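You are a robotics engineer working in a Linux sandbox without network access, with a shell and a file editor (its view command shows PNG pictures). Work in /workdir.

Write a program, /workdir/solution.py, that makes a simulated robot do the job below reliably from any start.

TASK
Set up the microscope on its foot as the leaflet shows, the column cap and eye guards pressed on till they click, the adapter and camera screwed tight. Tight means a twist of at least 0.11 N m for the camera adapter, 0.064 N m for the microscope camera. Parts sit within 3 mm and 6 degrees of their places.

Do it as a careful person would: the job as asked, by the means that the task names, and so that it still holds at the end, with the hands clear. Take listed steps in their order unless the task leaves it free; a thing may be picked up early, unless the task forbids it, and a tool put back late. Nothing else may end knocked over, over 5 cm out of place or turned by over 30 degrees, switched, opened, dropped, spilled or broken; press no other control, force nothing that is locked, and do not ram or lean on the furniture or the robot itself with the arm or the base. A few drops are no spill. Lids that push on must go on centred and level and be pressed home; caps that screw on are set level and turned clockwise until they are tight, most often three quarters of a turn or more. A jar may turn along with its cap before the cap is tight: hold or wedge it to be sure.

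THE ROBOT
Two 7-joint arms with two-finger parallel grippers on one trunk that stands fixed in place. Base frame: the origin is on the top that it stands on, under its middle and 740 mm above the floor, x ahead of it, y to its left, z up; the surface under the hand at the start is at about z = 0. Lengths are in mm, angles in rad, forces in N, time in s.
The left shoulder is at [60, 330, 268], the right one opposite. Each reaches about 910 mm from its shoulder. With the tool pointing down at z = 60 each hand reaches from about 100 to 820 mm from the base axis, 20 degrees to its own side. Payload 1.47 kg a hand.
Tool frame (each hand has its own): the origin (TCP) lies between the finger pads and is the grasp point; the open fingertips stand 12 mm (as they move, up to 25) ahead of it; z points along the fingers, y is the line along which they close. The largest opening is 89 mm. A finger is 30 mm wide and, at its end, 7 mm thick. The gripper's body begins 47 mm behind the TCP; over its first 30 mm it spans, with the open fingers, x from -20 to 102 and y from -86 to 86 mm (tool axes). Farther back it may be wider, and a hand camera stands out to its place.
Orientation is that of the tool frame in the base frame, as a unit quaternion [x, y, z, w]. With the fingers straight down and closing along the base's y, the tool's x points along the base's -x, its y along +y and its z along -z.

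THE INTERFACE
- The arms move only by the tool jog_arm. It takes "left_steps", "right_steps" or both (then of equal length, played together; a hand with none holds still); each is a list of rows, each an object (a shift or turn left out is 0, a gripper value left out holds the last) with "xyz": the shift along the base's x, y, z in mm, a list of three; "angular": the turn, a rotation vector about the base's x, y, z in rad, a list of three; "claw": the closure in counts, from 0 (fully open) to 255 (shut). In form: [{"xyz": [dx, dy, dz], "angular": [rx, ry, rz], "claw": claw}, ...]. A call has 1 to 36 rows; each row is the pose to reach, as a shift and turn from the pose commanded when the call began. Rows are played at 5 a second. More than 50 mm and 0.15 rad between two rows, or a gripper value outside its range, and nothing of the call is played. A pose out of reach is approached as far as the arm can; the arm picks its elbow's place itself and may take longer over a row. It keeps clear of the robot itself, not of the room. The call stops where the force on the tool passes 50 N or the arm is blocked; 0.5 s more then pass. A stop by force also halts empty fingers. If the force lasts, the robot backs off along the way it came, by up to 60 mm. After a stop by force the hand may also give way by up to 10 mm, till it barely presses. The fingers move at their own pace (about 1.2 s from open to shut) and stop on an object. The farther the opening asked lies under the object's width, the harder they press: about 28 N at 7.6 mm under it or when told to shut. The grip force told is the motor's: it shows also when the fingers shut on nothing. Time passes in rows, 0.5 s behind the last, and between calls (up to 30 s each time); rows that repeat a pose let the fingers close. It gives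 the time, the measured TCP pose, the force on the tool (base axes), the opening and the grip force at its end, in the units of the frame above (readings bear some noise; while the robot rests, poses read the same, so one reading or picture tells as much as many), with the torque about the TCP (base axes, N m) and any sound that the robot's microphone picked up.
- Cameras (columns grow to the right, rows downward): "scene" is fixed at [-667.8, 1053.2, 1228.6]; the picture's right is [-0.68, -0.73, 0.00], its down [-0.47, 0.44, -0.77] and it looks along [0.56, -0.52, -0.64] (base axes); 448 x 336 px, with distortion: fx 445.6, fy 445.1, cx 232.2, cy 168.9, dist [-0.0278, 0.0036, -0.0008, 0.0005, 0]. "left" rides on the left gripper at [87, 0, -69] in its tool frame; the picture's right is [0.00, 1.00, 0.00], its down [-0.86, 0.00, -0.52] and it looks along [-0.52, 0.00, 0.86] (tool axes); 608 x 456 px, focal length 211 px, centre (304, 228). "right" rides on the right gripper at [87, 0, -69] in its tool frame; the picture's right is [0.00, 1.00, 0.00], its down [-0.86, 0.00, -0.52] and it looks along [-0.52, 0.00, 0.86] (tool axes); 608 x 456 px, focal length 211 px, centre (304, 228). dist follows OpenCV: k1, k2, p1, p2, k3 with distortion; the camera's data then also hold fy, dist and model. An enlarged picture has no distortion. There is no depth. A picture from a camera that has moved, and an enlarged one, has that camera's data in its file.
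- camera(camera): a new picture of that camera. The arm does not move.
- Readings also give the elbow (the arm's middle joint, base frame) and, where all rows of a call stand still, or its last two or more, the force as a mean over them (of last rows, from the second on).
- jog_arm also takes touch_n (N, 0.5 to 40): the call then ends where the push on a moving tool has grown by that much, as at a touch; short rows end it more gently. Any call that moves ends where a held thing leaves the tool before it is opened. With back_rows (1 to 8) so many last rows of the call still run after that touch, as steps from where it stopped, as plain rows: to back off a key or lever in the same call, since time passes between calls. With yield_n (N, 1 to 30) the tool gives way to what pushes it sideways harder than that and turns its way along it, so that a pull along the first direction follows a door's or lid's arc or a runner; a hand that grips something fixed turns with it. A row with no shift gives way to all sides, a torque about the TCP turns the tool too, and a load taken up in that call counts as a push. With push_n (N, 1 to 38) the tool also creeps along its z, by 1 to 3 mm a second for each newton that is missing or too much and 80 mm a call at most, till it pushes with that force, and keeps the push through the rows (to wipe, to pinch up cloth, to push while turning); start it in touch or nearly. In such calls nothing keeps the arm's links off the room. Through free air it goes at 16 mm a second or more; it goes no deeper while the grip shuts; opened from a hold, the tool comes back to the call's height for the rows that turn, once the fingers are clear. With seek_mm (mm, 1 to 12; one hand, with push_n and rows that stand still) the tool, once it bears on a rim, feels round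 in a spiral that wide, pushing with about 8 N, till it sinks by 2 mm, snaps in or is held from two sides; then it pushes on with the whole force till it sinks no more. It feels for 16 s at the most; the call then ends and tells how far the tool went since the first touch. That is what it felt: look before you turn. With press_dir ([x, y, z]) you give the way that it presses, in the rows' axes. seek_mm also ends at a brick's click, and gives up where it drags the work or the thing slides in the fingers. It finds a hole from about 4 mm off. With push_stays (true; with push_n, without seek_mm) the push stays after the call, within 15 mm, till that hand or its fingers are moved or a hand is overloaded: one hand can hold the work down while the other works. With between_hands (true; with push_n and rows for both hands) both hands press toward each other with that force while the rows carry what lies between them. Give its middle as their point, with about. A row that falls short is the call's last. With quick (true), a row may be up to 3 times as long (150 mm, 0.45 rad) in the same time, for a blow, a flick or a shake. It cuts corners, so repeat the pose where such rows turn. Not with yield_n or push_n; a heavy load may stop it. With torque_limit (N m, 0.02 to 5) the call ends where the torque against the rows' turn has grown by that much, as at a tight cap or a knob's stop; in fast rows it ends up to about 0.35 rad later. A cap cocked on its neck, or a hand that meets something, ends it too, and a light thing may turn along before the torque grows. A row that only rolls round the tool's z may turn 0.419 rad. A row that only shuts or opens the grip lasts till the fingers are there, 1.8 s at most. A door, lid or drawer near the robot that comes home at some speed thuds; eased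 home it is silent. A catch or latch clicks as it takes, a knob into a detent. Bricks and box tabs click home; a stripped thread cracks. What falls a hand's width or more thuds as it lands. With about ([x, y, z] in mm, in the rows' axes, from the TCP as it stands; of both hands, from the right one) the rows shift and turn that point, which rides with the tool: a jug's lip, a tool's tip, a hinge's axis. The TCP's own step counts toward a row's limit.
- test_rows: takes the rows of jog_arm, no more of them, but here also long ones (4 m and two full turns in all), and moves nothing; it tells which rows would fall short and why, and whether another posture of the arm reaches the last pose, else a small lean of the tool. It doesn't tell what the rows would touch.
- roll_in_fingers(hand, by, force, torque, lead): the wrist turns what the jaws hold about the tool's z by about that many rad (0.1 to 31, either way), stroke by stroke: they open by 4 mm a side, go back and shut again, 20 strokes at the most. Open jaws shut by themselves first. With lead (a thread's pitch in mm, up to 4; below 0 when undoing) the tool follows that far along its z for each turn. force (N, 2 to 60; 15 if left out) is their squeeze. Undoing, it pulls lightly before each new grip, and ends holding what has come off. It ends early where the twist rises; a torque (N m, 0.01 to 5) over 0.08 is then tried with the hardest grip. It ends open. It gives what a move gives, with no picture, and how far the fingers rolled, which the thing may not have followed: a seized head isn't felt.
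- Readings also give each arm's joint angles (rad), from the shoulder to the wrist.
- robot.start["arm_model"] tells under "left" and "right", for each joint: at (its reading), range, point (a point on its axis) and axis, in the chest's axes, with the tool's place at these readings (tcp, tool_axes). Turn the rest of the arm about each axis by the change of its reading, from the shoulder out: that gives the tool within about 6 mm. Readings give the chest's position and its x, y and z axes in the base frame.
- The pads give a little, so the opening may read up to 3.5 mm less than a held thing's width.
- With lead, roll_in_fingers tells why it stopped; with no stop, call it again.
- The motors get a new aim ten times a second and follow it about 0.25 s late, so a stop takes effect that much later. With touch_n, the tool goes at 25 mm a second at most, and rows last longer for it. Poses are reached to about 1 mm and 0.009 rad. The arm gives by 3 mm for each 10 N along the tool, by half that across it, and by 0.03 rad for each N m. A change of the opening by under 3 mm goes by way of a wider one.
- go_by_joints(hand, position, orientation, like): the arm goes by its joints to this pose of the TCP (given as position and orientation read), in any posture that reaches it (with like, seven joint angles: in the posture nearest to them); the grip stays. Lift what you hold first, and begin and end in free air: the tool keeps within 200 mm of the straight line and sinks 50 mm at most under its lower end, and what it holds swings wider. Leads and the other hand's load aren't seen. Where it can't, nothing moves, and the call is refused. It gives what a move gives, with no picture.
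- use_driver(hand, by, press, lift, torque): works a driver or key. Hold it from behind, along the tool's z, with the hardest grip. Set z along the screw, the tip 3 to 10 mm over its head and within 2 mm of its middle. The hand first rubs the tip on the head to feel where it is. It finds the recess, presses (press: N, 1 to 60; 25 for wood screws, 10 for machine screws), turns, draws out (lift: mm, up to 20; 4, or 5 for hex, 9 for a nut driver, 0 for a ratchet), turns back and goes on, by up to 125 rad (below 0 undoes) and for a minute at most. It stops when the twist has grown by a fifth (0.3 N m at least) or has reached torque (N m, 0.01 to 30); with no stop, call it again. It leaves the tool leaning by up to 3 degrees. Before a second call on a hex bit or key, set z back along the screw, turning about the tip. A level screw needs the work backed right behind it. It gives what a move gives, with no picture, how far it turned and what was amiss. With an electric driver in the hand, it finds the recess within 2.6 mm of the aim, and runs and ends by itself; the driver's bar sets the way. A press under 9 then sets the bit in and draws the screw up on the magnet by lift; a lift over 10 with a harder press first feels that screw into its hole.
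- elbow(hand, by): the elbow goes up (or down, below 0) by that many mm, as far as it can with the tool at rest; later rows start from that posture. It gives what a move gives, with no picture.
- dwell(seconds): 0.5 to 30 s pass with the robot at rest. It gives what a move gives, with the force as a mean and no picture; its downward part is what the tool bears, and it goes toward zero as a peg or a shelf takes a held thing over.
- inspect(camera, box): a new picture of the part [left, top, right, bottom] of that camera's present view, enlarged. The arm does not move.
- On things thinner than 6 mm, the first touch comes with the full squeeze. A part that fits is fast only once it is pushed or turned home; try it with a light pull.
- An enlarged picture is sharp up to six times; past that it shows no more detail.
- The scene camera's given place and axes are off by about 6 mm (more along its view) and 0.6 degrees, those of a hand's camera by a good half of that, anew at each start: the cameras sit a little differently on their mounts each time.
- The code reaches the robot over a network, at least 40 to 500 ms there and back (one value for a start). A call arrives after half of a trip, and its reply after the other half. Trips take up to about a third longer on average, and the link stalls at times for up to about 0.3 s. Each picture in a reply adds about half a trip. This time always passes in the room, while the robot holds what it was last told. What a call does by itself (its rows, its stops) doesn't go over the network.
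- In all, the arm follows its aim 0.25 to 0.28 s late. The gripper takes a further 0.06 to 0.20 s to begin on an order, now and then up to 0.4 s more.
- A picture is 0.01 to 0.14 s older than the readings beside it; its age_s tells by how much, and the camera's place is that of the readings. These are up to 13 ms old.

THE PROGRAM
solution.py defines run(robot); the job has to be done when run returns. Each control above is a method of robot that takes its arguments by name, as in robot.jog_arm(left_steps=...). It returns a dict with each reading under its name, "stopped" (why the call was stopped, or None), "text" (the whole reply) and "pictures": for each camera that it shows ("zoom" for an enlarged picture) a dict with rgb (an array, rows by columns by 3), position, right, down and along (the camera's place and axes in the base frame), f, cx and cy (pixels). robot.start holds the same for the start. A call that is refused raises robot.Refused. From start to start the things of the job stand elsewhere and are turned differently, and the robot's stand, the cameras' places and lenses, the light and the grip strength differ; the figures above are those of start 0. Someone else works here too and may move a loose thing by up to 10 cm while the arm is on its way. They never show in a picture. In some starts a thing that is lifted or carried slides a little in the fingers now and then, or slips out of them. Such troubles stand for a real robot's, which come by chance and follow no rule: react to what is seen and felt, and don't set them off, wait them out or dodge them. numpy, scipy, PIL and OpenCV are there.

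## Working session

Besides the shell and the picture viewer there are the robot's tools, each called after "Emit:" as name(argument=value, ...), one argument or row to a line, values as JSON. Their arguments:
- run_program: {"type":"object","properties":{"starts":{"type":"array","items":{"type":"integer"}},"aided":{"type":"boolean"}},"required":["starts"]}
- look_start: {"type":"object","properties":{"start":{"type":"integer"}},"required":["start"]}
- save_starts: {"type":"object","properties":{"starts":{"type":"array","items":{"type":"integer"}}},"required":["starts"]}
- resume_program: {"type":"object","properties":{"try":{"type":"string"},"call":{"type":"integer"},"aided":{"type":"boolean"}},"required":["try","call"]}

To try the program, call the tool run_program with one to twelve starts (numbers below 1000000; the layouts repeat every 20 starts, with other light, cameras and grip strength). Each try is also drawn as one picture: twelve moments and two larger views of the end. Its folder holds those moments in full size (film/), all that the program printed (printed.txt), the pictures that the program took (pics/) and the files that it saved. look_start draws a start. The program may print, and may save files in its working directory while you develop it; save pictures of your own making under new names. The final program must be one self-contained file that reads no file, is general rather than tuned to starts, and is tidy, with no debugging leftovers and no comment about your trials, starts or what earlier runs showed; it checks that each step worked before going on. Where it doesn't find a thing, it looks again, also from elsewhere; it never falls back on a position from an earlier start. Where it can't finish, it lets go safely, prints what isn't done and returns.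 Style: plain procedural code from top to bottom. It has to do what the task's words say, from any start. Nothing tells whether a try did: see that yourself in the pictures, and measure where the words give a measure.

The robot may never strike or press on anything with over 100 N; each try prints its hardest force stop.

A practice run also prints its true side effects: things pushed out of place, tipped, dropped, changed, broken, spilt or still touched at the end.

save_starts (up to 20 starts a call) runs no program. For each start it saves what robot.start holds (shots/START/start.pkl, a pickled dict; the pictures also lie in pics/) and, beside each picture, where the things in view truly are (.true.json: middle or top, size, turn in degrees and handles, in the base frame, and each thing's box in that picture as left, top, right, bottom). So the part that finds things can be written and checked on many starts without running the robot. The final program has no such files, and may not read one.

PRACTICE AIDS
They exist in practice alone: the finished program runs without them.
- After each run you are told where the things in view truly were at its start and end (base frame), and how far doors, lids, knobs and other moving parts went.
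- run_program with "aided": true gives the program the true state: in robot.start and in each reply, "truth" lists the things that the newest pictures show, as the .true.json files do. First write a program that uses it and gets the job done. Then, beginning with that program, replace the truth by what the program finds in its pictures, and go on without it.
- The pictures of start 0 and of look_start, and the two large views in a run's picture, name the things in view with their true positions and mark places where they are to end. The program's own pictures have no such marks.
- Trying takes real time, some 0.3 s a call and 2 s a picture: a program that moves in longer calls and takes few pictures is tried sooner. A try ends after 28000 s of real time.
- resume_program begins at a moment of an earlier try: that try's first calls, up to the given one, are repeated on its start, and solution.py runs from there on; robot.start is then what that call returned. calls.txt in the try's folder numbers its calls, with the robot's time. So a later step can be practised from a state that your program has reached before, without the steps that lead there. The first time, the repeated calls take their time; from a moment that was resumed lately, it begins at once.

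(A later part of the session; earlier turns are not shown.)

```bash
cd /workdir && sed -n 560,1100p solution.py
```

```text
        on_top = distance_to(shape, points + rest[2, :3]) - distance_to(shape, points) > 0.6
        looks = np.array([LOOKS.get(solid['shade'], (solid['shade'],) * 2) for solid in shape])
        due = np.array([[list(COLOURS).index(name) for name in pair] for pair in looks])[shares.argmin(0), 1 - on_top]
        weights = hit / np.sqrt(np.bincount(due[hit], minlength=len(COLOURS))[due] + 5)
        weights = 0.65 * weights / weights.sum() + 0.35 * around_it / around_it.sum()
        order = np.argsort(due * hit, kind='stable')
        picks = order[np.searchsorted(np.cumsum(weights[order]), (np.arange(128) * 0.618 + 0.004) % 1)]
        templates[key] = carry(rest, points[picks]), (due * hit)[picks]
    return templates[key]


def likeness_in(view, kind, rest, places, samples):
    """The summed colour fit and the number of visible samples, for a resting part at each place (x, y, yaw)."""
    if view.get('sought') != kind:
        planes = [colours(view, name) for name in (*COLOURS, 'open')]
        planes[0] = np.maximum(planes[0], 0.75 * (planes[-1] - colours(view, *own_colours(kind))))
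        view.update(sought=kind, planes=np.array([np.pad(np.uint8(255 * plane), 1) for plane in planes]))
    planes = view['planes']
    sight = camera_pose(view)[:3, 3] - np.insert(places[:, :2], 2, carry(rest, middle(kind))[2], 1)
    bearings = np.round((np.degrees(np.arctan2(sight[:, 1], sight[:, 0])) - places[:, 2]) / 20).astype(int) % 18
    slopes = np.round(np.degrees(np.arccos(unit(sight)[:, 2])) / 15).astype(int)
    bins, which = np.unique(slopes * 18 + bearings * (slopes > 0), return_inverse=True)
    found = [template(kind, rest, 20 * (k % 18), 15 * (k // 18)) for k in bins]
    points, due = (np.array([entry[k][:samples] for entry in found]).take(which, 0) for k in (0, 1))
    flat = (points[..., 0] + 1j * points[..., 1]) * np.exp(1j * np.radians(places[:, 2:]))
    pixels, _ = project(view, np.stack([flat.real + places[:, :1], flat.imag + places[:, 1:2], points[..., 2]], -1))
    return pick(planes, due, pixels).mean(1) / 255, pick(planes, len(COLOURS), pixels).mean(1) / 255


def sharpness(view, points):
    """The pixels of points, and a view's weight for them: high when they are near, 0 when out of the picture."""
    pixels, depth = project(view, points)
    inside = (np.abs(pixels[..., 0] - 304) < 340) & (np.abs(pixels[..., 1] - 228) < 260)
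    return pixels, inside * (depth < 700) * np.minimum(view['f'] / depth, 1) ** 2


def likeness(views, kind, rest, places, samples=128):
    """How well the colours fit a part that rests at each of these places (x, y, yaw), from 0 to 1."""
    total, weight = np.full(len(places), 0.005), np.full(len(places), 0.02)
    for view in views:
        _, share = sharpness(view, np.insert(places[:, :2], 2, carry(rest, middle(kind))[2], 1))
        seen = share > 0
        if seen.any():
            fit, visible = likeness_in(view, kind, rest, places[seen], samples)
            total[seen] += share[seen] * fit * visible
            weight[seen] += share[seen] * visible ** 2
    return total / weight


def colour_fit(views, kind, pose):
    """How well the colours fit a part in one pose."""
    place = carry(pose, middle(kind)) * [1, 1, 0]
    return likeness(views, kind, shifted(pose, -place), place[None])[0]


def coverage(views, names, points):
    """How far points show one of these colours, as a mean over the views that see them."""
    total, weight = 0, 0.02
    for view in views:
        pixels, share = sharpness(view, points)
        total = total + share * sample(colours(view, *names), pixels)
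        weight = weight + share * sample(colours(view, 'open'), pixels)
    return total / weight


def spot(views, kind, rest, region, known=()):
    """The likeliest poses of a resting part in a region (x0, x1, y0, y1), beside known things: (likeness, pose)."""
    size = radius(kind)
    pace = 1.5 + size / 14
    rest = shifted(rest, -carry(rest, middle(kind)) * [1, 1, 0])
    cells = np.stack(np.meshgrid(np.arange(*region[:2], pace), np.arange(*region[2:], pace)), -1)
    centres = np.insert(cells, 2, carry(rest, middle(kind))[2], -1)
    own = coverage(views, own_colours(kind), centres)
    bare = cv2.blur(coverage(views, ['table'], centres * [1, 1, 0]), (int(2.6 * size / pace) | 1,) * 2)
    on_foot = carry(rest, corners(kind))[:, 2].min() > 15
    centres = centres[(cv2.blur(own, (9, 9)) > 0.4) & (on_foot | (bare > 0.08))]
    for thing in known:
        centres = centres[distance_to(SHAPES[thing['kind']], carry(inv(thing['pose']), centres + [0, 0, 5])) > 4]
    yaws = np.arange(0, 360 / SYMMETRY[kind] if rest[2, 2] > 0.99 else 360, 15)
    places = np.column_stack([np.repeat(centres[:, :2], len(yaws), 0), np.tile(yaws, len(centres))])
    for samples, keep in ((10, 5000), (40, 600), (128, 600)):
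        batches = np.array_split(places, len(places) * samples // 60000 + 1)
        scores = [likeness(views, kind, rest, batch, samples) for batch in batches]
        places = places[np.argsort(-np.concatenate(scores))[:keep]]
    steps = np.array(list(itertools.product((0, -1, 1), repeat=3))) * [pace, pace, 12 * (len(yaws) > 1)]
    spots = []
    while len(places) and len(spots) < 8:
        best = places[0]
        places = places[norm(places[:, :2] - best[:2]) > 0.6 * size]
        for share in (0.6, 0.4, 0.2):
            scores = likeness(views, kind, rest, best + share * steps)
            best = best + share * steps[scores.argmax()]
        spots.append((scores.max(), frame(best[0], best[1], 0, best[2]) @ rest))
    return sorted(spots, key=lambda entry: -entry[0])


# ------------------------------------------------------------------ measuring parts by their edges

def visible_edges(view, kind, pose, others):
    """Points and tangents, in the part's frame, of the outlines and creases that a view should show."""
    shape = SHAPES[kind]
    eye = carry(inv(pose), camera_pose(view)[:3, 3])
    points, tangents, owners, rims = [], [], [], []
    for k, solid in enumerate(shape):
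        one, other = solid['facets']
        front = [((eye - solid['points']) * facet).sum(1) > 0 for facet in (one, other)]
        keep = (front[0] != front[1]) | front[0] & ((one * other).sum(1) < 0.85)
        points.append(solid['points'][keep])
        tangents.append(solid['tangents'][keep])
        owners.append(np.where(solid['in hole'][keep], -1, k))
        rims.append((front[0] != front[1])[keep])
    points, tangents, owners, rims = map(np.concatenate, (points, tangents, owners, rims))
    hidden = ((strikes(shape, eye, points, -0.2) < 0.999) & (np.arange(len(shape))[:, None] != owners)).any(0)
    blockers = [(SHAPES[name], place, -0.3) for name, place in others] + [(view['gripper'], view['tool'], 0.5)]
    for blocker, place, grow in blockers:
        into = inv(place) @ pose
        hidden |= (strikes(blocker, carry(into, eye), carry(into, points), grow) < 0.999).any(0)
    hidden |= (np.abs(project(view, carry(pose, points))[0] - [304, 228]) > [298, 222]).any(1)
    return points[~hidden], tangents[~hidden], rims[~hidden]


def edges_in_picture(view, pose, points, tangents):
    """Pixels, depths and normals of a part's edge points."""
    pixels, depth = project(view, carry(pose, points))
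    return pixels, depth, unit(project(view, carry(pose, points + 0.1 * tangents))[0] - pixels)[:, ::-1] * [-1, 1]


def nearest_edges(view, pixels, normals, reach):
    """How far along its normal the picture's edge lies from each pixel, and how distinct it is."""
    steps = np.arange(-int(reach) - 3, int(reach) + 4)
    tangents = normals[:, ::-1] * [-1, 1]
    profile = sum(sample(view['image'], (pixels + side * tangents)[:, None] + normals[:, None] * steps[:, None])
                  for side in (-1.5, 0, 1.5)) / 3
    slope = norm(profile[:, 2:] - profile[:, :-2])
    contrast = (slope / (profile[:, 1:-1].mean(2) + 40))[:, 1:-1]
    peaks = (slope[:, 1:-1] >= slope[:, :-2]) & (slope[:, 1:-1] > slope[:, 2:]) & (contrast > 0.035)
    merit = peaks * np.sqrt(contrast) * np.exp(-1.2 * (steps[2:-2] / reach) ** 2)
    row, k = np.arange(len(pixels)), merit.argmax(1)
    before, at, after = slope[row, k], slope[row, k + 1], slope[row, k + 2]
    offsets = steps[2:-2][k] + np.clip((before - after) / np.minimum(2 * (before - 2 * at + after), -1e-6), -1, 1)
    return offsets, (merit[row, k] > 0) * np.minimum(contrast[row, k] / 0.25, 1)


def fit_edges(views, kind, pose, axes, spread, reach, others=(), with_mounts=False):
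    """Moves a part's pose till its edges lie on those in the views; gives it and the share of outline found.

    spread is how far the part may be off along and about the given axes, in mm and degrees.
    with_mounts fits the places of the cameras on their mounts too.
    """
    mount_spread = np.array([3, 3, 3, 0.5, 0.5, 0.5]) * (1 if with_mounts else 1e-6)
    spread = np.concatenate([spread, mount_spread, mount_spread]) * np.tile(np.repeat([1, np.pi / 180], 3), 3)
    state, start = np.zeros(18), pose
    if with_mounts:
        state[6:] = np.ravel([step_to(MOUNT, mounts[hand]) for hand in HANDS])
    views = [view for view in views if norm(project(view, carry(pose, middle(kind)))[0] - [304, 228]) < 700]
    for count, step_reach in enumerate(np.append(np.geomspace(reach, 0.8, 7), [0.7, 0.6])):
        normal, pull, found = np.diag(spread ** -2.), -state / spread ** 2, []
        if count % 3 == 0:
            edges = [visible_edges(view, kind, pose, others) for view in views]
        for view, (points, tangents, rims) in zip(views, edges):
            if len(points) < 8:
                continue
            pixels, depth, normals = edges_in_picture(view, pose, points, tangents)
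            points, camera = carry(pose, points), camera_pose(view)
            scale = view['f'] / np.median(depth)
            offsets, weights = nearest_edges(view, pixels, normals, max(step_reach * scale, 1.5))
            found.append(((weights > 0.2) * np.exp(-(offsets / (0.9 + 0.3 * scale)) ** 2))[rims])
            outlying = 1 + (offsets / max(0.4 * step_reach * scale, 0.6)) ** 2
            weights = 0.3 * weights / outlying / (0.3 + 0.15 * scale) ** 2
            local = carry(inv(camera), points)
            rate = np.column_stack([normals, -(normals * local[:, :2]).sum(1) / depth]) * view['f'] / depth[:, None]
            along_axes = rate @ camera[:3, :3].T @ axes[:3, :3]
            jacobian = np.zeros((len(points), 18))
            jacobian[:, :6] = np.hstack([along_axes, np.cross(carry(inv(axes), points) - state[:3], along_axes)])
            first = 6 + 6 * HANDS.index(view['hand'])
            jacobian[:, first:first + 6] = -np.hstack([rate, np.cross(local, rate)])
            normal += jacobian.T @ (jacobian * weights[:, None])
            pull += jacobian.T @ (weights * offsets)
        state += spread * np.linalg.solve(normal * np.outer(spread, spread), pull * spread)
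        pose = axes @ nudge(state[:6]) @ inv(axes) @ start
        if with_mounts:
            mounts.update({hand: MOUNT @ nudge(state[6 + 6 * k:]) for k, hand in enumerate(HANDS)})
    found = np.concatenate(found + [np.zeros(3)])
    return pose, found.mean()


def fit_resting(views, kind, pose, reach, others=(), with_mounts=False):
    """Fits a part that can only have slid or turned on the table."""
    axes = frame(*carry(pose, middle(kind)))
    return fit_edges(views, kind, pose, axes, [10, 10, 0.02, 0.01, 0.01, 10], reach, others, with_mounts)


def edge_strengths(view):
    """For each of eight directions, how distinct an edge runs across it at each pixel."""
    if 'edges' not in view:
        image = view['image']
        down, right = np.gradient(image, axis=(0, 1)) / (image.mean(2, keepdims=True) + 40)
        across = np.array([norm(right * x + down * y) for x, y, _ in np.float32(SLABS[:8])])
        view['edges'] = np.clip((across - np.roll(across, 4, 0)) / 0.06, 0, 1)
    return view['edges']


def hunt_edges(view, kind, pose, axes, spread, others=()):
    """Like fit_edges, for a part that may be off by more than its edges lie apart: tries many poses first."""
    points, tangents, rims = visible_edges(view, kind, pose, others)
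    if len(points) < 8:
        return pose, 0.
    chance, weights = np.random.default_rng(0), 1. + 2 * rims
    picks = chance.choice(len(points), 150, p=weights / weights.sum())
    _, depth, normals = edges_in_picture(view, pose, points[picks], tangents[picks])
    directions = np.round(np.arctan2(normals[:, 1], normals[:, 0]) * 8 / np.pi).astype(int) % 8
    points = carry(inv(axes) @ pose, points[picks])
    limits = np.multiply(spread, np.repeat([1, np.pi / 180], 3))
    steps = chance.normal(size=(6000, 6)) * limits
    for slack in (1.2, 0.7, 0.4):
        size = int(slack * view['f'] / np.median(depth)) * 2 + 1
        planes = np.array([np.pad(cv2.blur(cv2.dilate(plane, np.ones((size, size))), (size, size)), 1)
                           for plane in edge_strengths(view)])
        scores = []
        for some in np.array_split(steps, 12):
            tried = points @ Rotation.from_rotvec(some[:, 3:]).as_matrix().swapaxes(1, 2) + some[:, None, :3]
            scores.append(pick(planes, directions, project(view, carry(axes, tried))[0]).mean(1))
        best = steps[np.argsort(0.004 * norm(steps / limits) ** 2 - np.concatenate(scores))[:100]]
        jitter = np.minimum(limits / 3, slack * np.repeat([1, 1 / radius(kind)], 3))
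        steps = np.vstack([best, best.repeat(30, 0) + chance.normal(size=(3000, 6)) * jitter])
    starts = [np.zeros(6)]
    for step in best:
        if len(starts) < 5 and norm((step - starts) / jitter).min() > 4:
            starts.append(step)
    fits = [fit_edges([view], kind, axes @ nudge(step) @ inv(axes) @ pose, axes, np.divide(spread, 2), 1.5, others)
            for step in starts]
    return fits[np.argmax([fit[1] - 0.004 * norm(step / limits) ** 2 for fit, step in zip(fits, starts)])]


# ------------------------------------------------------------------ what is where

COUNTS = {'lamp': 2, 'eyepiece': 2, 'guard': 2}
STAND = 12          # the height of the block on which the board comes
GRID = np.stack(np.meshgrid(np.arange(-250, 900, 10.), np.arange(-1000, 1000, 10.), indexing='ij'), -1)
things = []         # each part found, with its kind and pose; a fitted one also has the part that it is on
built = []          # the foot and the parts fitted so far, in their order
room = {}           # the table's extent, the heights of whatever else stands on it, and hints of missing parts


def find_table(views):
    """Measures how far the bare table reaches; the wall rises at its far edge."""
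    xs, ys = np.arange(-200, 900, 5), np.arange(-1000, 1000, 5)
    bare = coverage(views, ['table'], np.stack(np.meshgrid(xs, ys, [0]), -1)[:, :, 0]) > 0.6
    bare = cv2.morphologyEx(np.uint8(bare), cv2.MORPH_OPEN, np.ones((5, 5)))
    xs, ys = xs[bare.sum(0) > 25], ys[bare.sum(1) > 15]
    room['table'] = np.array([xs.min(), xs.max(), ys.min(), ys.max()])
< truncated lines 252-265 >
...olid in shape]))
    return distance_to(SHAPES[other['kind']], carry(inv(other['pose']), points)).min() < -4


def loose(kind=None):
    return [thing for thing in things if 'on' not in thing and kind in (None, thing['kind'])]


def all_but(*some):
    return [thing for thing in things if all(thing is not one for one in some)]


def neighbours(thing):
    """The kinds and poses of the other parts that may hide some of this one."""
    return [(other['kind'], other['pose']) for other in things
            if 1 < norm(centre_of(other) - centre_of(thing)) < 260 and not other['kind'] == thing['kind'] == 'foot']


def forget(thing):
    things[:] = all_but(thing)


def wanted(kind):
    """True if a part of this kind is still to be found."""
    return sum(thing['kind'] == kind for thing in things) < COUNTS.get(kind, 1)


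def besides(view, some):
    """A copy of a view in which these things are blanked out, as they may hide others."""
    shown = np.ones_like(view['colours']['open'])
    for thing in some:
        for solid in SHAPES[thing['kind']]:
            pixels, depth = project(view, carry(thing['pose'], solid['hull']))
            if depth.min() > 20:
                cv2.fillConvexPoly(shown, cv2.convexHull(np.int32(pixels)), 0)
    return dict(view, sought=None, colours={name: plane * shown for name, plane in view['colours'].items()})


def take_stock(views, yaws):
    """Adds the missing parts that the views show clearly; where two claim one spot, the better fit wins.

    The other claims are kept as hints for a search.
    """
    claims = []
    for kind in filter(wanted, SHAPES):
        for score, pose in spot(views, kind, frame(z=STAND * (kind == 'board')), room['table'], things):
            if score > 0.55:
                thing = {'kind': kind, 'pose': pose}
                fits = [fit_resting(views, kind, pose @ frame(yaw=yaw), 4, neighbours(thing)) for yaw in yaws]
                thing['pose'], support = max(fits, key=lambda fit: fit[1])
                claims.append((score + support, support, thing))
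    room['hints'] = []
    for _, support, thing in sorted(claims, key=lambda claim: -claim[0]):
        if wanted(thing['kind']) and not any(overlaps(thing, other) for other in things):
            (things if support > 0.58 else room['hints']).append(thing)


def map_clutter(views):
    """Heights of all that is not a known part: space where no view sees the table behind it."""
    levels = np.arange(10, 300, 14.)
    free, foreign = np.zeros((2, len(levels), *GRID.shape[:2]), np.uint8)
    for view in views:
        table, eye, ahead = colours(view, 'table'), camera_pose(view)[:3, 3], rays(view, 4)
        x, y, _ = np.moveaxis(eye + (ahead - eye) * eye[2] / np.maximum(eye[2] - ahead[..., 2:], 1e-3), 2, 0)
        over_table = cv2.resize(np.float32((x > room['table'][0]) & (y > room['table'][2])), table.shape[::-1])
        strange = (1 - table) * colours(besides(view, things), 'open') * over_table
        table, strange = cv2.erode(table, np.ones((3, 3))), cv2.erode(strange, np.ones((5, 5)))
        for k, level in enumerate(levels):
            pixels, _ = project(view, np.insert(GRID, 2, level, -1))
            free[k] += sample(table, pixels) > 0.5
            foreign[k] += sample(strange, pixels) > 0.7
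    solid = np.logical_and.accumulate(free == 0) & (foreign >= 2)
    room['clutter'] = (solid * (levels + 7)[:, None, None]).max(0)


def cell_of(points):
    cells = np.clip(np.round((points[..., :2] - GRID[0, 0]) / 10), 0, np.array(GRID.shape[:2]) - 1).astype(int)
    return cells[..., 0], cells[..., 1]


def skyline(obstacles):
    """Heights of the given things and the robot's fixed parts, widened by a margin."""
    heights = np.zeros(GRID.shape[:2], np.float32)
    hulls = [carry(thing['pose'], solid['hull']) for thing in obstacles for solid in SHAPES[thing['kind']]]
    for hull in sorted(hulls + [solid['hull'] for solid in pedestals() + POST], key=lambda hull: hull[:, 2].max()):
        cv2.fillConvexPoly(heights, cv2.convexHull(np.int32(np.column_stack(cell_of(hull)[::-1]))), hull[:, 2].max())
    return cv2.dilate(heights, np.ones((3, 3)))


@functools.cache
def robot_beside(hand):
    """What a hand has to stay 20 mm from on the robot; the parked left arm's shoulder juts out toward the work."""
    other_arm = disc('white', 170 if hand == 'left' else 280, 205, 545, at=frame(*shoulder(other_hand(hand))[:2]))
    return pedestals() + [other_arm] + [disc('white', 116, 0, 105, at=frame(*shoulder(one)[:2])) for one in HANDS]


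def clearance(shape, pose, way, obstacles):
    """The least distance from a shape to the given things and the wall, while it shifts by way."""
    shifts = np.linspace(0, 1, 4)[:, None, None] * way
    points = (carry(pose, skin(shape)) + shifts).reshape(-1, 3)
    least = room['table'][1] - points[:, 0].max()
    for thing in obstacles:
        near = points[norm(points - centre_of(thing)) < radius(thing['kind']) + 25]
        if len(near):
            other = SHAPES[thing['kind']]
            least = min(least, distance_to(other, carry(inv(thing['pose']), near)).min(),
                        distance_to(shape, carry(inv(pose), carry(thing['pose'], skin(other)) - shifts)).min())
    return least


def clutter_cost(points):
    """Grows with how deep points lie in the clutter."""
    depth = room['clutter'][cell_of(points)] - points[..., 2]
    return float(np.sqrt(np.clip(depth, 0, 60).mean(-1)).max())


# ------------------------------------------------------------------ choosing grips and ways

# Where a part can be gripped: the yaw of the line of closing, the width there, the point between
# the pads, and the lowest level on the part that the fingers may reach down to.
GRIPS = {'clamp': [(90, 54, (0, 0, 8), 4.5), (0, 80, (0, 0, 8), 4.5)],
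         'board': [(90, 30, (0, 0, 1.5), -0.7), (0, 52, (0, 0, 1.5), -0.7)],
         'lamp': [(90, 31.4, (2, 0, 17), 9), (0, 25.4, (0, 0, 15), 9)],
         'column': [(90, 26, (0, 0, 166), 145), (0, 36, (0, 0, 166), 145)],
         'sleeve': [(0, 46.8, (0, 0, 30), 25), (90, 36.8, (0, 0, 30), 25)],
         'bracket': [(90, 40.4, (0, 0, 56), 46.5), (0, 50.8, (0, 0, 56), 40)],
         'cap': [(0, 30, (0, 0, 8), 3)],
         'zoom': [(0, 54, (0, 0, 72), 58), (90, 56, (0, 0, 74), 62)],
         'head': [(0, 54, (0, 19, 34), 20)],
         'eyepiece': [(0, 30, (0, 0, 33), 23)],
         'guard': [(0, 35, (0, 0, 8), 3)],
         'adapter': [(0, 32, (0, 0, 21), 12)],
         'camera': [(0, 46, (0, 0, 27), 16)]}
HOVER = 12          # how far before its seat's mouth a held part is looked at
PAD = np.array([[x, 0, -z] for x in range(-12, 13, 4) for z in range(1, 22, 3)])    # on a pad, from the fingertip
failures = []       # tool poses with which something went wrong, each with its hand or, in a part's frame, that kind


def fits_round(kind, gap, tool, way=0 * UP):
    """True if the open gripper clears the part that it is to hold, also as it draws back by way."""
    gripper, shifts = gripper_shape(round(gap)), np.arange(0, norm(way) + 1, 10)[:, None, None] * unit(way)
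    return (distance_to(SHAPES[kind], carry(tool, skin(gripper[4::3])) + shifts).min() > 1.5
            and distance_to(gripper, carry(inv(tool), skin(SHAPES[kind]) - shifts)).min() > 1.5)


def upright(thing):
    return thing['pose'][2, 2] > 0.8


def pinches(kind, pose, tilts):
    """The ways to pinch one of a part's blocks from above, however it lies, with the tool in the part's frame."""
    floor, grips = carry(pose, corners(kind))[:, 2].min(), []
    for solid in SHAPES[kind]:
        w, d, r, z0, z1 = solid['size']
        place, round_one = pose @ inv(solid['into']), r >= w / 2
        place = place @ frame(yaw=round_one * np.degrees(np.arctan2(place[2, 1], place[2, 0])))
        for k, facing in enumerate(turned(place, 8 if round_one else 4)):
            closing, width = facing[:3, 1], (d, w)[k % 2]
            if abs(closing[2]) > 0.4 or not 12 < width < 82 or z1 - z0 < 1.5:
                continue
            across = unit(np.cross(UP, closing))
            facing[:3, :3] = np.column_stack([across, closing, np.cross(across, closing)])
            levels = np.linspace(z0 + 3, z1 - 3, 3) if z1 - z0 > 10 else [(z0 + z1) / 2]
            for level, tilt, aside, bite in itertools.product(levels, tilts, (0, 11, -11), (3, 12)):
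                centred = shifted(facing, level * place[:3, 2]) @ frame(pitch=tilt) @ frame(aside)
                tips = carry(centred, [[16 * i, (width / 2 + 15) * j, 0] for i in BOTH for j in BOTH])
                bite = min(bite, (tips[:, 2].min() - floor - 0.3) / -centred[2, 2])
                tool = inv(pose) @ centred @ frame(z=bite - finger_tip(width))
                pad = carry(tool, PAD + [0, width / 2, finger_tip(width)])
                flat = np.abs(carry(solid['into'], pad)[:, 2] - (z0 + z1) / 2) < (z1 - z0) / 2 - solid['bevel']
                pad = pad[flat & (distance_to([solid], pad) < 1.2)]
                if len(pad) > 1 and all(fits_round(kind, width + spare, tool, 40 * pose[2, :3]) for spare in (6, 14)):
                    cost = norm(pad.mean(0) - mass_centre(kind) - tool[:3, 1] * width / 2) / 30 + 3 / np.sqrt(len(pad))
                    cost += sum(tried == kind and sum(apart(tool, other)) < 20 for tried, other in failures)
                    grips.append({'tool': tool, 'width': width, 'cost': cost + abs(tilt) / 40 + 6 / width})
    return sorted(grips, key=lambda grip: grip['cost'])


def grips_of(thing, step=None):
    """The ways to hold a part for a step, or else to move it on the table, with the tool in the part's frame."""
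    kind, grips = thing['kind'], []
    if not upright(thing):
        return [] if step else pinches(kind, thing['pose'], (0, 25, -25))
    steepest = (0 if 'click' in step or 'torque' in step else 30) if step else 60
    for rank, (yaw, width, point, lowest) in enumerate(GRIPS[kind]):
        floor = lowest if step or lowest > 30 else min(lowest, 1.5)
        for flip, tilt in itertools.product((90, 270)[:1 + SYMMETRY[kind] % 2], range(-steepest, steepest + 1, 15)):
            centred, options = frame(*point, yaw + flip, 180 + tilt), []
            for aside in (0, 4, -4, 8, -8):
                edges = carry(centred, [[aside + 16 * i, 0, 0] for i in BOTH])
                deepest = min((edges[:, 2].min() - floor) / -centred[2, 2], 20)
                options += [(abs(aside) / 2 - bite, aside, bite) for bite in np.arange(deepest, 0, -3)]
            for _, aside, bite in sorted(options):
                tool = centred @ frame(aside, 0, bite - finger_tip(width))
                if fits_round(kind, width + 6, tool):
                    grips.append({'tool': tool, 'width': width, 'cost': rank * 0.2 + abs(tilt) / (12 if step else 25)})
                    break
    return sorted(grips, key=lambda grip: grip['cost'])


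def best_stance(hand, tools, gap, back, obstacles, limit=np.inf):
    """Of a stack of poses that a hand comes in to from back (a shift): the least cost, and which pose has it."""
    if limit <= 0:
        return limit, None
    shape, heights, best = gripper_shape(round(gap)), skyline(obstacles), (limit, None)
    costs = np.maximum(strain(hand, tools), strain(hand, shifted(tools, back)))
    for failed_hand, failed in failures:
        near = (norm((tools - failed)[:, :3, 3]) < 35) * (failed_hand == hand)
        costs += near * (0.7 + 2.5 * (norm((tools - failed)[:, :3, 0]) < 0.5))
    for k in np.argsort(costs):
        if costs[k] >= best[0]:
            break
        points, forearm = carry(tools[k], skin(shape)), posture(hand, tools[k])[1]
        cost = costs[k] + clutter_cost(np.array([points, points + back / 2])) + clutter_cost(forearm)
        cost += max(0, (heights[cell_of(forearm)] - forearm[:, 2]).max() + 10) / 5
        if cost < best[0] and points[:, 2].min() > 0:
            least = clearance(shape, tools[k], back, obstacles)
            swept = np.vstack([points, points + back, points + 2 * back, forearm])
            from_robot = min(distance_to(robot_beside(hand), swept).min() - 20, distance_to(POST, swept).min() + 3)
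            cost += 3 * max(0, 1 - least / 8) ** 2 + 4 * max(0, 1 - from_robot / 15) ** 2
            if cost < best[0] and least > 0.2:
                best = cost, k
    return best


def way_out(thing):
    """The shift from a grip to where the fingers stand clear of the part."""
    return thing.get('way', UP * (45 if centre_of(thing)[2] > 80 else 75))


def plan_taking(thing, grip, hand, limit, obstacles):
    """The easiest way for a hand to take a part with a grip; where room is short, the fingers open less."""
    starts, best = turned(thing['pose'], SYMMETRY[thing['kind']] if upright(thing) else 1), {'cost': limit}
    for spare, extra in ((14, 0), (7, 1.5)):
        gap = min(89, grip['width'] + spare)
        base = grip['cost'] + extra + norm(centre_of(thing) - shoulder(hand)) / 5000 + 0.15 * parked(hand)
        cost, k = best_stance(hand, starts @ grip['tool'], gap, way_out(thing), obstacles, best['cost'] - base)
        if k is not None:
            best = dict(grip, cost=base + cost, thing=thing, hand=hand, start=starts[k], gap=gap)
    return best


def plan_carry(thing, grips, ends, way_in, limit):
    """The easiest hand and grip to take a part and bring it to one of a stack of poses, from way_in away."""
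    others, best = all_but(thing), {'cost': limit}
    for grip, hand in itertools.product(grips, HANDS):
        plan = plan_taking(thing, grip, hand, best['cost'], others)
        if 'hand' in plan:
            cost, k = best_stance(hand, ends @ grip['tool'], plan['gap'], way_in, others, best['cost'] - plan['cost'])
            if k is not None:
                best = dict(plan, cost=plan['cost'] + cost, end=ends[k], way_in=way_in)
    return best


def seat_of(step):
    return built[step['on']]['pose'] @ step['seat']


def plan_fitting(thing, step, limit):
    """The easiest way to bring a part straight to its seat."""
    short, kind = step.get('short', 0), thing['kind']
    goal = seat_of(step) @ frame(z=short)
    way_in = goal[:3, 2] * (step['depth'] + HOVER - short)
    plan = plan_carry(thing, grips_of(thing, step), turned(goal, SYMMETRY[kind]), way_in, limit)
    if 'hand' in plan:
        turn = inv(goal) @ plan['end']
        plan.update(start=plan['start'] @ inv(turn), tool=turn @ plan['tool'], end=goal)
    return plan


def free_spots(thing):
    """A few places on the table with room round them, where both hands reach well."""
    x0, x1, y0, y1 = room['table']
    taken = (skyline(things) > 0) | (room['clutter'] > 0) | ((GRID < [x0, y0]) | (GRID > [x1, y1])).any(-1)
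    space = 10 * cv2.distanceTransform(np.uint8(~taken), cv2.DIST_L2, 5) - radius(thing['kind'])
    costs = np.maximum(0, 90 - space) / 25 + np.maximum(0, 170 - norm(GRID - centre_of(built[0])[:2])) / 50
    costs += sum(np.maximum(0, np.abs(norm(GRID - shoulder(hand)[:2]) - 460) - 170) / 100 for hand in HANDS)
```

```bash
cd /workdir && sed -n 1100,1630p solution.py
```

```text
    costs += sum(np.maximum(0, np.abs(norm(GRID - shoulder(hand)[:2]) - 460) - 170) / 100 for hand in HANDS)
    costs += norm(GRID - centre_of(thing)[:2]) / 2000 + np.where(space < 15, np.inf, 0)
    spots = []
    while len(spots) < 4 and costs.min() < np.inf:
        spots.append(GRID.reshape(-1, 2)[costs.argmin()])
        costs[norm(GRID - spots[-1]) < 130] = np.inf
    return spots


def resting_at(thing, place):
    """Poses in which a part rests with its middle over a place on the table, the same way up as now."""
    kind = thing['kind']
    ways = np.vstack([turned(rest, SYMMETRY[kind]) for rest in rests(kind)[:1 if upright(thing) else None]])
    rest = ways[np.argmax(ways[:, 2, :3] @ thing['pose'][2, :3])]
    return turned(frame(*place), 24) @ shifted(rest, -carry(rest, middle(kind)) * [1, 1, 0])


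def plan_relay(thing, step, limit):
    """The easiest way to move a part to a free spot, from where it can be fitted if a step is given."""
    grips, best = grips_of(thing), {'cost': limit}
    for place in free_spots(thing):
        plan = plan_carry(thing, grips, resting_at(thing, place), 40 * UP, best['cost'] - 1.5)
        if 'hand' in plan:
            start, thing['pose'], way = thing['pose'], plan['end'], thing.pop('way', None)
            later = 0 if not step else plan_fitting(thing, step, best['cost'])['cost'] if upright(thing) else 6
            thing.update({'pose': start} if way is None else {'pose': start, 'way': way})
            if 1.5 + plan['cost'] + later < best['cost']:
                best = dict(plan, cost=1.5 + plan['cost'] + later, relay=True)
    return best


def offering(hand, tool):
    """Poses from hanging down, off to the hand's own side, to just before a slanting pose; the last joint rests."""
    near = tool @ frame(z=-50)
    aside = shifted(near, [0, SIDE[hand] * 130, 0])
    tilt = turn_of(turning(UP, -tool[2, :3]))
    poses = np.array([aside @ nudge(np.append([0, 0, 0], tilt * share)) for share in np.linspace(1, 0, 34)])
    rolls = np.nan_to_num(posture(hand, poses)[0][:, 6])
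    yaws = SIDE[hand] * np.degrees(rolls - rolls[-1])
    return [T @ frame(yaw=yaw) for T, yaw in zip(poses, yaws)] + line(aside, near)


def meeting(plan, second, limit):
    """Where, and turned how, a part can best be offered to the other hand's grip: the cost and the part's pose."""
    giver, kind, best = plan['hand'], plan['thing']['kind'], (limit, None)
    between = turning((second['tool'] - plan['tool'])[:3, 2], [0, SIDE[giver], 0])
    for height, x, spin in itertools.product((250, 330, 410), (430, 350, 510), range(0, 360, 30)):
        pose = frame(x, 0, height, pitch=spin) @ between @ frame(*-middle(kind))
        cost = height / 300 + abs(x - 430) / 200
        for hand, grip in ((giver, plan), (other_hand(giver), second)):
            tool = pose @ grip['tool']
            cost += 99 if tool[2, 2] > 0.1 else abs(tool[0, 2])
            if cost < best[0]:
                cost += best_stance(hand, shifted(tool, -60 * UP)[None], 89, SIDE[hand] * np.array([0, 180, 0]),
                                    all_but(plan['thing']), best[0] - cost)[0]
                cost += strain(hand, np.array(offering(hand, tool))).max() + 1e-6
        best = min(best, (cost, pose), key=lambda option: option[0])
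    return best


def keep_apart(grip, others):
    """Those other grips on a part that a second hand can come to, open and shut in without meeting the first."""
    def room_for(one, two, back, spare):
        points = skin(gripper_shape(round(two['width'] + spare)), 3) - back * UP
        return distance_to(gripper_shape(round(one['width'])), carry(inv(one['tool']) @ two['tool'], points)).min()

    tips = [carry(inv(grip['tool']) @ other['tool'], gripper_shape(round(other['width']))[k]['points'][::5])
            for other in others for k in (4, 7)]
    free = distance_to(gripper_shape(round(grip['width'])), np.array(tips)).reshape(len(others), -1).min(1) > 2
    for other in itertools.compress(others, free):
        if all(room_for(*pair, back, spare) > least for back, spare, least in ((0, 0, 2), (0, 14, 2), (25, 14, 4))
               for pair in ((grip, other), (other, grip))):
            yield other


def plan_righting(thing, limit):
    """The easiest way to take a part that has fallen over and pass it to the other hand, which can stand it up."""
    kind, best = thing['kind'], {'cost': limit}
    seconds = pinches(kind, frame(yaw=-(SYMMETRY[kind] > 4) * np.degrees(np.arctan2(*thing['pose'][2, 1::-1]))), [0])
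    for grip in grips_of(thing):
        if grip['cost'] + seconds[0]['cost'] + 1 > best['cost']:
            break
        left_over = best['cost'] - seconds[0]['cost'] - 1
        plans = [plan_taking(thing, grip, hand, left_over, all_but(thing)) for hand in HANDS]
        plans = [plan for plan in plans if 'hand' in plan]
        for second in itertools.islice(keep_apart(grip, seconds), 3 * bool(plans)):
            for plan in plans:
                cost, pose = meeting(plan, second, best['cost'] - plan['cost'] - second['cost'])
                if pose is not None:
                    best = dict(plan, cost=plan['cost'] + second['cost'] + cost - 0.2, end=pose, second=second)
    return best


def plan_clearing(thing, limit):
    """The easiest way to move aside a loose part that keeps the hand from this one."""
    best, grips = {'cost': limit}, grips_of(thing)
    for other in loose():
        if other is not thing and norm(centre_of(other) - centre_of(thing)) < 200:
            taking = best['cost']
            for grip, hand in itertools.product(grips, HANDS):
                taking = plan_taking(thing, grip, hand, taking, all_but(thing, other))['cost']
            plan = plan_relay(other, None, best['cost'] - 2 * taking - 4)
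            if 'hand' in plan:
                best = dict(plan, cost=plan['cost'] + 2 * taking + 4)
    return best


def plan_step(step):
    """The easiest next carry toward a step: to the seat, to the other hand, to a free spot, or of a part in the way."""
    best = {'cost': 18}
    for thing in loose(step['kind']):
        plan = plan_fitting(thing, step, best['cost']) if upright(thing) else plan_righting(thing, best['cost'])
        best = min(best, plan, key=lambda plan: plan['cost'])
    for thing in loose(step['kind']):
        if best['cost'] > (2 if upright(thing) else 9):
            best = min(best, plan_relay(thing, step, best['cost']), key=lambda plan: plan['cost'])
        if best['cost'] > (7 if upright(thing) else 12):
            best = min(best, plan_clearing(thing, best['cost']), key=lambda plan: plan['cost'])
    return best


def outward(T):
    """The level direction away from the nearer pedestal."""
    return unit(min((T[:3, 3] - shoulder(hand) for hand in HANDS), key=norm) * [1, 1, 0])


def raised(hand, T, height):
    """A pose lifted to a height, kept clear of the robot itself and drawn in as far as the arm needs."""
    T = shifted(T, [0, 0, max(0, height - T[2, 3])])
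    for _ in range(8):
        if distance_to(robot_beside(hand), carry(T, skin(gripper_shape(60)))).min() < 45:
            T = shifted(T, 20 * outward(T))
        elif not posture(hand, T)[0][3] > 0.75:
            T = shifted(T, 20 * unit((shoulder(hand) - T[:3, 3]) * [1, 1, 0]))
    return T


def sweep(hand, poses, points):
    """Where points that ride with the tool, and the forearm, are at each pose."""
    return np.hstack([[carry(T, points) for T in poses], posture(hand, np.array(poses))[1]])


def kept_low(hand, poses, points, heights):
    """A level way, lowered before and behind what it has to clear, so that a part that slips doesn't fall far."""
    heights, free = cv2.dilate(np.maximum(heights, room['clutter']), np.ones((5, 5))), []
    for drop in range(20, 400, 20):
        lowered = shifted(np.array(poses), -drop * UP)
        swept = sweep(hand, lowered, points)
        free.append(((swept[..., 2] - heights[cell_of(swept)]).min(1) > 30) & (strain(hand, lowered) < 1.5))
    drops = 20 * minimum_filter1d(np.logical_and.accumulate(free).sum(0), 3)
    drops = np.maximum(np.minimum.accumulate(drops), np.minimum.accumulate(drops[::-1])[::-1])
    poses = [shifted(T, -drop * UP) for T, drop in zip(poses, drops)]
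    return poses[:1] + [T for A, B in itertools.pairwise(poses) for T in line(A, B, 45, 8)]


def route(hand, goal, load=None):
    """Poses that take a hand up, over all in the way and down to the goal; load is the part that it holds."""
    start = measured(hand)
    points = skin(gripper_shape(round(readings[hand + '_finger_gap'])))
    if load:
        points = np.vstack([points, carry(load['held'], skin(SHAPES[load['kind']]))])
    heights = skyline(all_but(load))
    lowest = max(start[2, 3], goal[2, 3])
    best = np.inf, None
    levels = np.arange(lowest, max(lowest + 1, 480), 35)
    for height, (pull_a, pull_b) in itertools.product(levels, ((0, 0), (1, 0), (0, 1))):
        cost = (height - lowest) / 300 + 0.3 * (pull_a + pull_b)
        if cost >= best[0]:
            continue
        up, over = raised(hand, start, height), raised(hand, goal, height)
        a, b = (shifted(T, [-pull * max(0, T[0, 3] - 350) / 2, 0, 0]) for T, pull in ((up, pull_a), (over, pull_b)))
        across = line(up, a) + arc(hand, a, b) + line(b, over)
        swept = sweep(hand, [up] + across, points)
        overlap = heights[cell_of(swept)] + 20 - swept[..., 2]
        cost += max(0, overlap.max()) / 4 + max(0, swept[..., 0].max() - room['table'][1]) / 4
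        cost += 2 * clutter_cost(swept - [0, 0, 20]) + 0.5 * np.mean([clutter_cost(one - [0, 0, 20]) for one in swept])
        if cost < best[0]:
            best = cost, [up] + across
    across = kept_low(hand, best[1], points, heights) if load else best[1]
    return line(start, across[0]) + across[1:] + line(across[-1], goal)


# ------------------------------------------------------------------ getting about and looking

def tidy_elbow(robot, hand):
    """Raises an elbow that has swung out to the side."""
    if abs(readings[hand + '_joint angles'][2]) > 0.7:
        readings.update(robot.elbow(hand=hand, by=150))


def untangle(robot, hand):
    """Lifts a hand that is stuck, if need be away from the nearer pedestal. High enough, it goes on by its joints."""
    for aside in (0, 30, 60):
        start = shifted(measured(hand), aside * (outward(measured(hand)) + UP / 2))
        if play(robot, hand, line(measured(hand), start) + line(start, raised(hand, start, 420))):
            break
    goal = shifted(parking(hand), 80 * UP)
    readings.update(robot.elbow(hand=hand, by=150))
    if measured(hand)[2, 3] > 360:
        with contextlib.suppress(robot.Refused):
            readings.update(robot.go_by_joints(hand=hand, position=goal[:3, 3].tolist(),
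                                               orientation=Rotation.from_matrix(goal[:3, :3]).as_quat().tolist(),
                                               like=posture(hand, goal)[0].tolist()))


def park(robot, hand):
    if not parked(hand):
        tidy_elbow(robot, hand)
        if not play(robot, hand, route(hand, parking(hand)), 89):
            untangle(robot, hand)


def reachable(robot, hand, tool, way, gap):
    """True if an empty hand, gap open, can come in to a pose from way off; where not, later plans shun that pose."""
    park(robot, other_hand(hand))
    for afresh in (False, True):
        if afresh:
            park(robot, hand)
            grip_to(robot, hand, gap)
        tidy_elbow(robot, hand)
        poses = route(hand, shifted(tool, way))
        poses = poses[::-1][::len(poses) // 30 + 1][::-1] + line(shifted(tool, way), tool, max(norm(way) / 6, 1))
        reply = robot.test_rows(**rows_for(hand, poses[-36:]))
        if hand + ' hand would fall short' not in reply:
            return True
    failures.append((hand, tool))
    return False


def travel(robot, hand, goal, gap=None, load=None):
    """Takes a hand to a goal, the other hand being parked first. True if it got there, with its load."""
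    park(robot, other_hand(hand))
    for attempt in range(2):
        tidy_elbow(robot, hand)
        arrived = play(robot, hand, route(hand, goal, load), gap)
        if not arrived and not readings['stopped'] and apart(measured(hand), goal)[0] < 20:
            arrived = play(robot, hand, line(measured(hand), goal, 10), gap)
        if arrived or attempt or 'force' in (readings['stopped'] or '') or load and not holding(hand, load):
            return arrived
        untangle(robot, hand)


def look(robot, hand, points=None):
    """A view from a hand's camera, enlarged to the given points."""
    size = np.array([304., 228.])
    view = {'hand': hand, 'tool': measured(hand), 'f': robot.start['pictures'][hand]['f'], 'centre': size - 0.5}
    centre, half = size, size
    if points is not None:
        pixels = np.clip(project(view, points)[0], 0, 2 * size)
        half = size * np.clip((np.ptp(pixels, axis=0) / 2 + 14) / size, 1 / 6, 1).max()
        centre = np.clip((pixels.min(0) + pixels.max(0)) / 2, half, 2 * size - half)
    picture = robot.inspect(camera=hand, box=np.append(centre - half, centre + half).tolist())['pictures']['zoom']
    return view_of(hand, picture, readings[hand + '_position'], readings[hand + '_finger_gap'])


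def bounds(kind, pose, margin=0):
    """Points that enclose a part."""
    return carry(pose, corners(kind) + margin * np.sign(corners(kind) - middle(kind)))


def survey(robot):
    """Pictures of the whole table from both hands."""
    views = []
    for hand in HANDS:
        high = shifted(measured(hand), [0, 0, max(0, 320 - measured(hand)[2, 3])])
        play(robot, hand, line(measured(hand), high) + arc(hand, high, parking(hand)), 89)
        views.append(look(robot, hand))
    for hand in HANDS:
        side = SIDE[hand]
        for x, y, yaw in ((300, 243, -90), (490, 137, 90), (490, 487, 90)):
            goal = hanging(x, side * y, 320, side * yaw)
            play(robot, hand, arc(hand, measured(hand), goal) + [goal])
            views.append(look(robot, hand))
        if hand == HANDS[0]:
            play(robot, hand, arc(hand, measured(hand), parking(hand)))
    return views


def look_at(robot, hands, point, earlier):
    """Takes one of these hands to where its camera sees a point, from another side than the earlier poses.

    Gives that hand, or None.
    """
    for _ in range(4):
        best = 9, None, None
        for hand, rise, away, yaw in itertools.product(hands, (0, 85, 175), (0, 80, 160, 240), range(0, 360, 30)):
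            tool = hanging(point[0], point[1], max(215, point[2] + 110) + rise, yaw) @ frame(away - 20)
            cost = away / 200 + rise / 150 + 0.4 * parked(hand) + 2 * sum(1 + tool[:3, 0] @ T[:3, 0] for T in earlier)
            extra, found = best_stance(hand, tool[None], 89, 0 * UP, things, min(4, best[0] - cost))
            if found is not None:
                best = cost + extra, hand, tool
        _, hand, tool = best
        if hand is None:
            break
        if reachable(robot, hand, tool, 0 * UP, 89):
            earlier.append(tool)
            return hand if travel(robot, hand, tool, 89) and play(robot, hand, [tool]) else None
    return None


def calibrate(robot, foot, far_views):
    """Finds how the cameras sit on their mounts, from far views and new close ones of the foot. True if that is it."""
    views = []
    for hand in HANDS[::-1]:
        earlier = []
        for _ in range(3):
            if look_at(robot, [hand], centre_of(foot), earlier):
                views.append(look(robot, hand, bounds('foot', foot['pose'], 5)))
    if not views:
        return False
    fits = [[hunt_edges(view, 'foot', pose, pose, [6, 6, 5, 0.2, 0.2, 1.5]) for view in views]
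            for pose in turned(foot['pose'], 2)]
    poses, supports = zip(*max(fits, key=lambda fits: sum(support for _, support in fits)))
    weights = np.repeat(supports, 3) ** 4
    # Where a view shows the foot follows from the foot's true place and from the shift of that view's camera.
    effects = np.block([[np.eye(3, 2)] + [-camera_pose(view)[:3, :3] * (view['hand'] == hand) for hand in HANDS]
                        for view in views])
    shifts = np.linalg.lstsq(effects * weights[:, None], np.ravel([pose[:3, 3] for pose in poses]) * weights)[0]
    mounts.update(left=MOUNT @ frame(*shifts[2:5]), right=MOUNT @ frame(*shifts[5:]))
    pose = frame(*shifts[:2], 0, np.degrees(turn_of(poses[np.argmax(supports)])[2]))
    foot['pose'], support = fit_resting(views + far_views, 'foot', pose, 3, with_mounts=True)
    return support > SEEN


def hunt_loose(view, thing, spread=(4, 4, 0.04, 0.02, 0.02, 6)):
    """Fits a loose part that has slid or turned on what it rests on."""
    return hunt_edges(view, thing['kind'], thing['pose'], frame(*centre_of(thing)), spread, neighbours(thing))


def identify(robot, hand, thing):
    """The kind, pose and support of a loose part in an enlarged view; it may turn out to be its look-alike."""
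    view = look(robot, hand, bounds(thing['kind'], thing['pose'], 3))
    fits = [(kind, *hunt_loose(view, dict(thing, kind=kind)))
            for kind in (ALIKE if thing['kind'] in ALIKE else [thing['kind']])]
    return max(fits, key=lambda fit: fit[2] + 0.05 * (fit[0] == thing['kind']))


def tell_apart(robot, some):
    """Checks from close by which kind each look-alike among these parts is."""
    for thing in some:
        hand = thing['kind'] in ALIKE and look_at(robot, HANDS, centre_of(thing), [])
        if hand:
            kind, pose, support = identify(robot, hand, thing)
            if support > SEEN:
                thing.update(kind=kind, pose=pose)


def get_to_know(robot):
    """Finds the table, the foot, the loose parts and what else is in the way. True if the foot was found."""
    views = survey(robot)
    for hand in HANDS:
        learn_table_tint(hand, [view for view in views if view['hand'] == hand])
    find_table(views)
    for _, pose in spot(views, 'foot', np.eye(4), room['table'])[:3]:
        mounts.update(left=MOUNT, right=MOUNT)
        foot = {'kind': 'foot', 'pose': fit_resting(views, 'foot', pose, 7)[0], 'on': None}
        things[:] = [foot]
        map_clutter(views)
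        if calibrate(robot, foot, views):
            built.append(foot)
            for yaws in ([0], [0, -20, 20, -40, 40]):
                count = len(things)
                take_stock([besides(view, things) for view in views], yaws)
                tell_apart(robot, things[count:])
            map_clutter(views)
            return True
    return False


def claims_in(view, kind, place):
    """Where the colours round a place suggest a part, in any rest, on the table or on the foot; the likeliest first."""
    region, claims = np.repeat(place[:2], 2) + [-190, 190, -190, 190], []
    known = [thing for thing in loose() if colour_fit([view], thing['kind'], thing['pose']) > 0.55]
    known += built if kind != 'foot' else []
    levels = {'foot': [0], 'board': [0, STAND, 18, 31]}.get(kind, [0, 18.5])
    for level, rest in itertools.product(levels, rests(kind)[:1 if kind == 'foot' else None]):
        if level < 15 or norm(place[:2] - centre_of(built[0])[:2]) < 250:
            for score, pose in spot([view], kind, shifted(rest, level * UP), region, known)[:4]:
                thing = {'kind': kind, 'pose': pose, 'merit': score}
                beneath = np.append(centre_of(thing)[:2], level - 2)
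                borne = level < 15 or any(distance_to(SHAPES[part['kind']], carry(inv(part['pose']), beneath)) < 3
                                          for part in built)
                if score > 0.5 and borne and not any(overlaps(thing, other) for other in known):
                    claims.append(thing)
    return sorted(claims, key=lambda claim: -claim['merit'])


def confirm(views, guesses):
    """Of guesses at how a part rests, the pose that all the views bear out best, after its merit.

    While none fits well, they are tried farther off, at other yaws and leaning.
    """
    swung = [dict(guess, pose=frame(*centre_of(guess), yaw) @ frame(*-centre_of(guess)) @ guess['pose'])
             for guess in guesses[:2] for yaw in (0, -25, 25, -50, 50)]
    best = 0, 0, None
    for some, spread, handicap in ((guesses, [4, 4, 0.04, 0.02, 0.02, 6], 0), (swung, [16, 16, 0.04, 0.02, 0.02, 7], 0),
                                   (guesses, [3, 3, 3, 9, 9, 5], 0.08)):
        for guess, view in itertools.product(some if best[1] < 0.72 else [], views):
            kind, axes, others = guess['kind'], frame(*centre_of(guess)), neighbours(guess)
            pose = fit_edges(views, kind, hunt_loose(view, guess, spread)[0], axes, spread, 2, others)[0]
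            supports = [fit_edges([one], kind, pose, axes, np.repeat([0.3, 0.1], 3), 1.2, others)[1] for one in views]
            support = min(supports) - handicap
            merit = support + colour_fit(views, kind, pose)
            if support > 0.45 and merit > max(best[0], 1.15) and bounds(kind, pose)[:, 2].min() > -2.5:
                best = merit, support, pose
    return best[::2]


def recognise(robot, hand, kind, place):
    """Looks round a place for a part from where a hand is. Gives the merit and pose of the best find."""
    claims, finds = claims_in(look(robot, hand), kind, place), []
    while claims and len(finds) < 3 and not any(merit > 1.5 for merit, *_ in finds):
        near = [claim for claim in claims if norm(centre_of(claim) - centre_of(claims[0])) < 1.3 * radius(kind)]
        claims = [claim for claim in claims if all(claim is not other for other in near)]
        view = look(robot, hand, bounds(kind, near[0]['pose'], 12))
        for claim in near[:7]:
            claim['pose'], support = hunt_loose(view, claim)
            claim['merit'] += support
        near = sorted(near[:7], key=lambda claim: -claim['merit'])
        finds.append((near[0]['merit'], view, near[:4]))
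    best = 0, None
    for merit, view, guesses in sorted(finds, key=lambda find: -find[0])[:2]:
        hand = merit > 1 and best[0] < SURE and look_at(robot, HANDS, centre_of(guesses[0]), [view['tool']])
        if hand:
            second = look(robot, hand, bounds(kind, guesses[0]['pose'], 12))
            best = max(best, confirm([view, second], guesses), key=lambda find: find[0])
    return best


def shift_fitted(thing, change):
    """Moves a fitted part, and all that is built on it."""
    thing['pose'] = change @ thing['pose']
    for other in things:
        if other.get('on') is thing:
            shift_fitted(other, change)


def search(robot, kind, place=None, hand=None):
    """Looks for a part: at a place, first from where a hand is, then where there are hints and all over the table.

    A doubtful find is taken only if no better one turns up. True if the part was found.
    """
    x0, x1, y0, y1 = np.clip(room['table'], [0, 0, -800, -800], 800)
    grid = itertools.product(np.linspace(x0 + 100, x1 - 140, 3), np.linspace(y0 + 100, y1 - 100, 6))
    first = [] if place is None else [place[:2]] * 3
    points = first + [centre_of(hint)[:2] for hint in room['hints'] if hint['kind'] == kind][:3]
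    points += sorted(map(np.array, grid), key=lambda point: norm(point - (first or [centre_of(built[0])[:2]])[0]))
    earlier, merit, pose = [], 0, None
    for k, point in enumerate(points):
        if k or not hand:
            hand = look_at(robot, HANDS, np.append(point, 0), earlier if k < len(first) else [])
        if hand:
            merit, pose = max((merit, pose), recognise(robot, hand, kind, point), key=lambda find: find[0])
        if merit > SURE:
            break
    if merit and kind == 'foot':
        shift_fitted(built[0], pose @ inv(built[0]['pose']))
    elif merit:
        found = {'kind': kind, 'pose': pose}
        things[:] = [thing for thing in things if 'on' in thing or not overlaps(found, thing)] + [found]
        room['clutter'][norm(GRID - centre_of(found)[:2]) < radius(kind) + 25] = 0
    return merit > 0


def measure_fitted(view, thing):
    """Brings a fitted part's pose up to date, after that of the part that bears it. True if it was seen."""
    for part in filter(None, (thing['on'], thing)):
        axes = part['pose'] @ frame(*middle(part['kind']))
        pose, support = hunt_edges(view, part['kind'], part['pose'], axes, [1.6, 1.6, 0.8, 0.6, 0.6, 1.5],
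                                   neighbours(part))
        if support > SEEN:
            shift_fitted(part, pose @ inv(part['pose']))
    return support > SEEN


def measure_held(view, thing):
    """Measures how a part lies between the fingers, where it may have slid down. True if it was seen."""
    best = SEEN, None
    for sag, handicap in ((0, 0), (16, 0.08)):
        if best[0] < 0.7:
            start, axes = (shifted(view['tool'] @ T, -sag * UP) for T in (thing['held'], frame(z=12)))
            pose, support = hunt_edges(view, thing['kind'], start, axes, [4, 0.4, 6, 0.3, 8, 0.5])
            if support - handicap > best[0]:
                best = support - handicap, pose
    if best[1] is not None:
        thing.update(pose=best[1], held=inv(view['tool']) @ best[1])
    return best[1] is not None


def measure_seated(view, thing, step):
    """Looks for a part in its seat or on the way into it. True if it was seen."""
    seat, fits = seat_of(step), []
    for lift, spread in [(0, np.ones(6))] + [(z, [1.5, 1.5, 3, 2, 2, 2]) for z in np.arange(2, step['depth'] + 4, 7)]:
        pose = seat @ frame(z=lift)
        axes = pose @ frame(*middle(thing['kind']))
        fits.append(hunt_edges(view, thing['kind'], pose, axes, spread, neighbours(thing)))
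        if fits[-1][1] > 0.72:
            break
    pose, support = max(fits, key=lambda fit: fit[1])
    if support > SEEN:
        thing.update(pose=pose, way=seat[:3, 2] * max(step['depth'] + HOVER - (inv(seat) @ pose)[2, 3], 50))
    return support > SEEN


# ------------------------------------------------------------------ handling

def shut_on(robot, hand, width):
    """Shuts the fingers. True if they met something of that width."""
    grip_to(robot, hand, 0)
    return -4 < readings[hand + '_finger_gap'] - width < 3


def let_go(robot, hand, thing, way):
    """Opens the fingers a little and draws the hand back by way."""
    grip_to(robot, hand, min(89, max(thing['width'], readings[hand + '_finger_gap']) + 10))
    thing.pop('held', None)
    goal = shifted(measured(hand), way)
    play(robot, hand, line(measured(hand), goal, 15) + [goal])


def sighted(robot, hand, thing):
    """Measures a loose part from just above it; if it has gone, looks for it. True if it is much as it was thought."""
    kind, pose, support = identify(robot, hand, thing)
    if support < (0.42 if norm(carry(pose, middle(kind)) - centre_of(thing)) < 2 else SEEN):
        forget(thing)
        search(robot, thing['kind'], centre_of(thing), hand)
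        return False
    if SYMMETRY[kind] > 4 and abs(pose[2, 2]) > 0.95:
        pose = pose @ frame(yaw=-np.degrees(turn_of(inv(thing['pose']) @ pose)[2]))
    distance, angle = apart(pose, thing['pose'])
    as_thought = kind == thing['kind'] and distance < 6 and angle < 10
```

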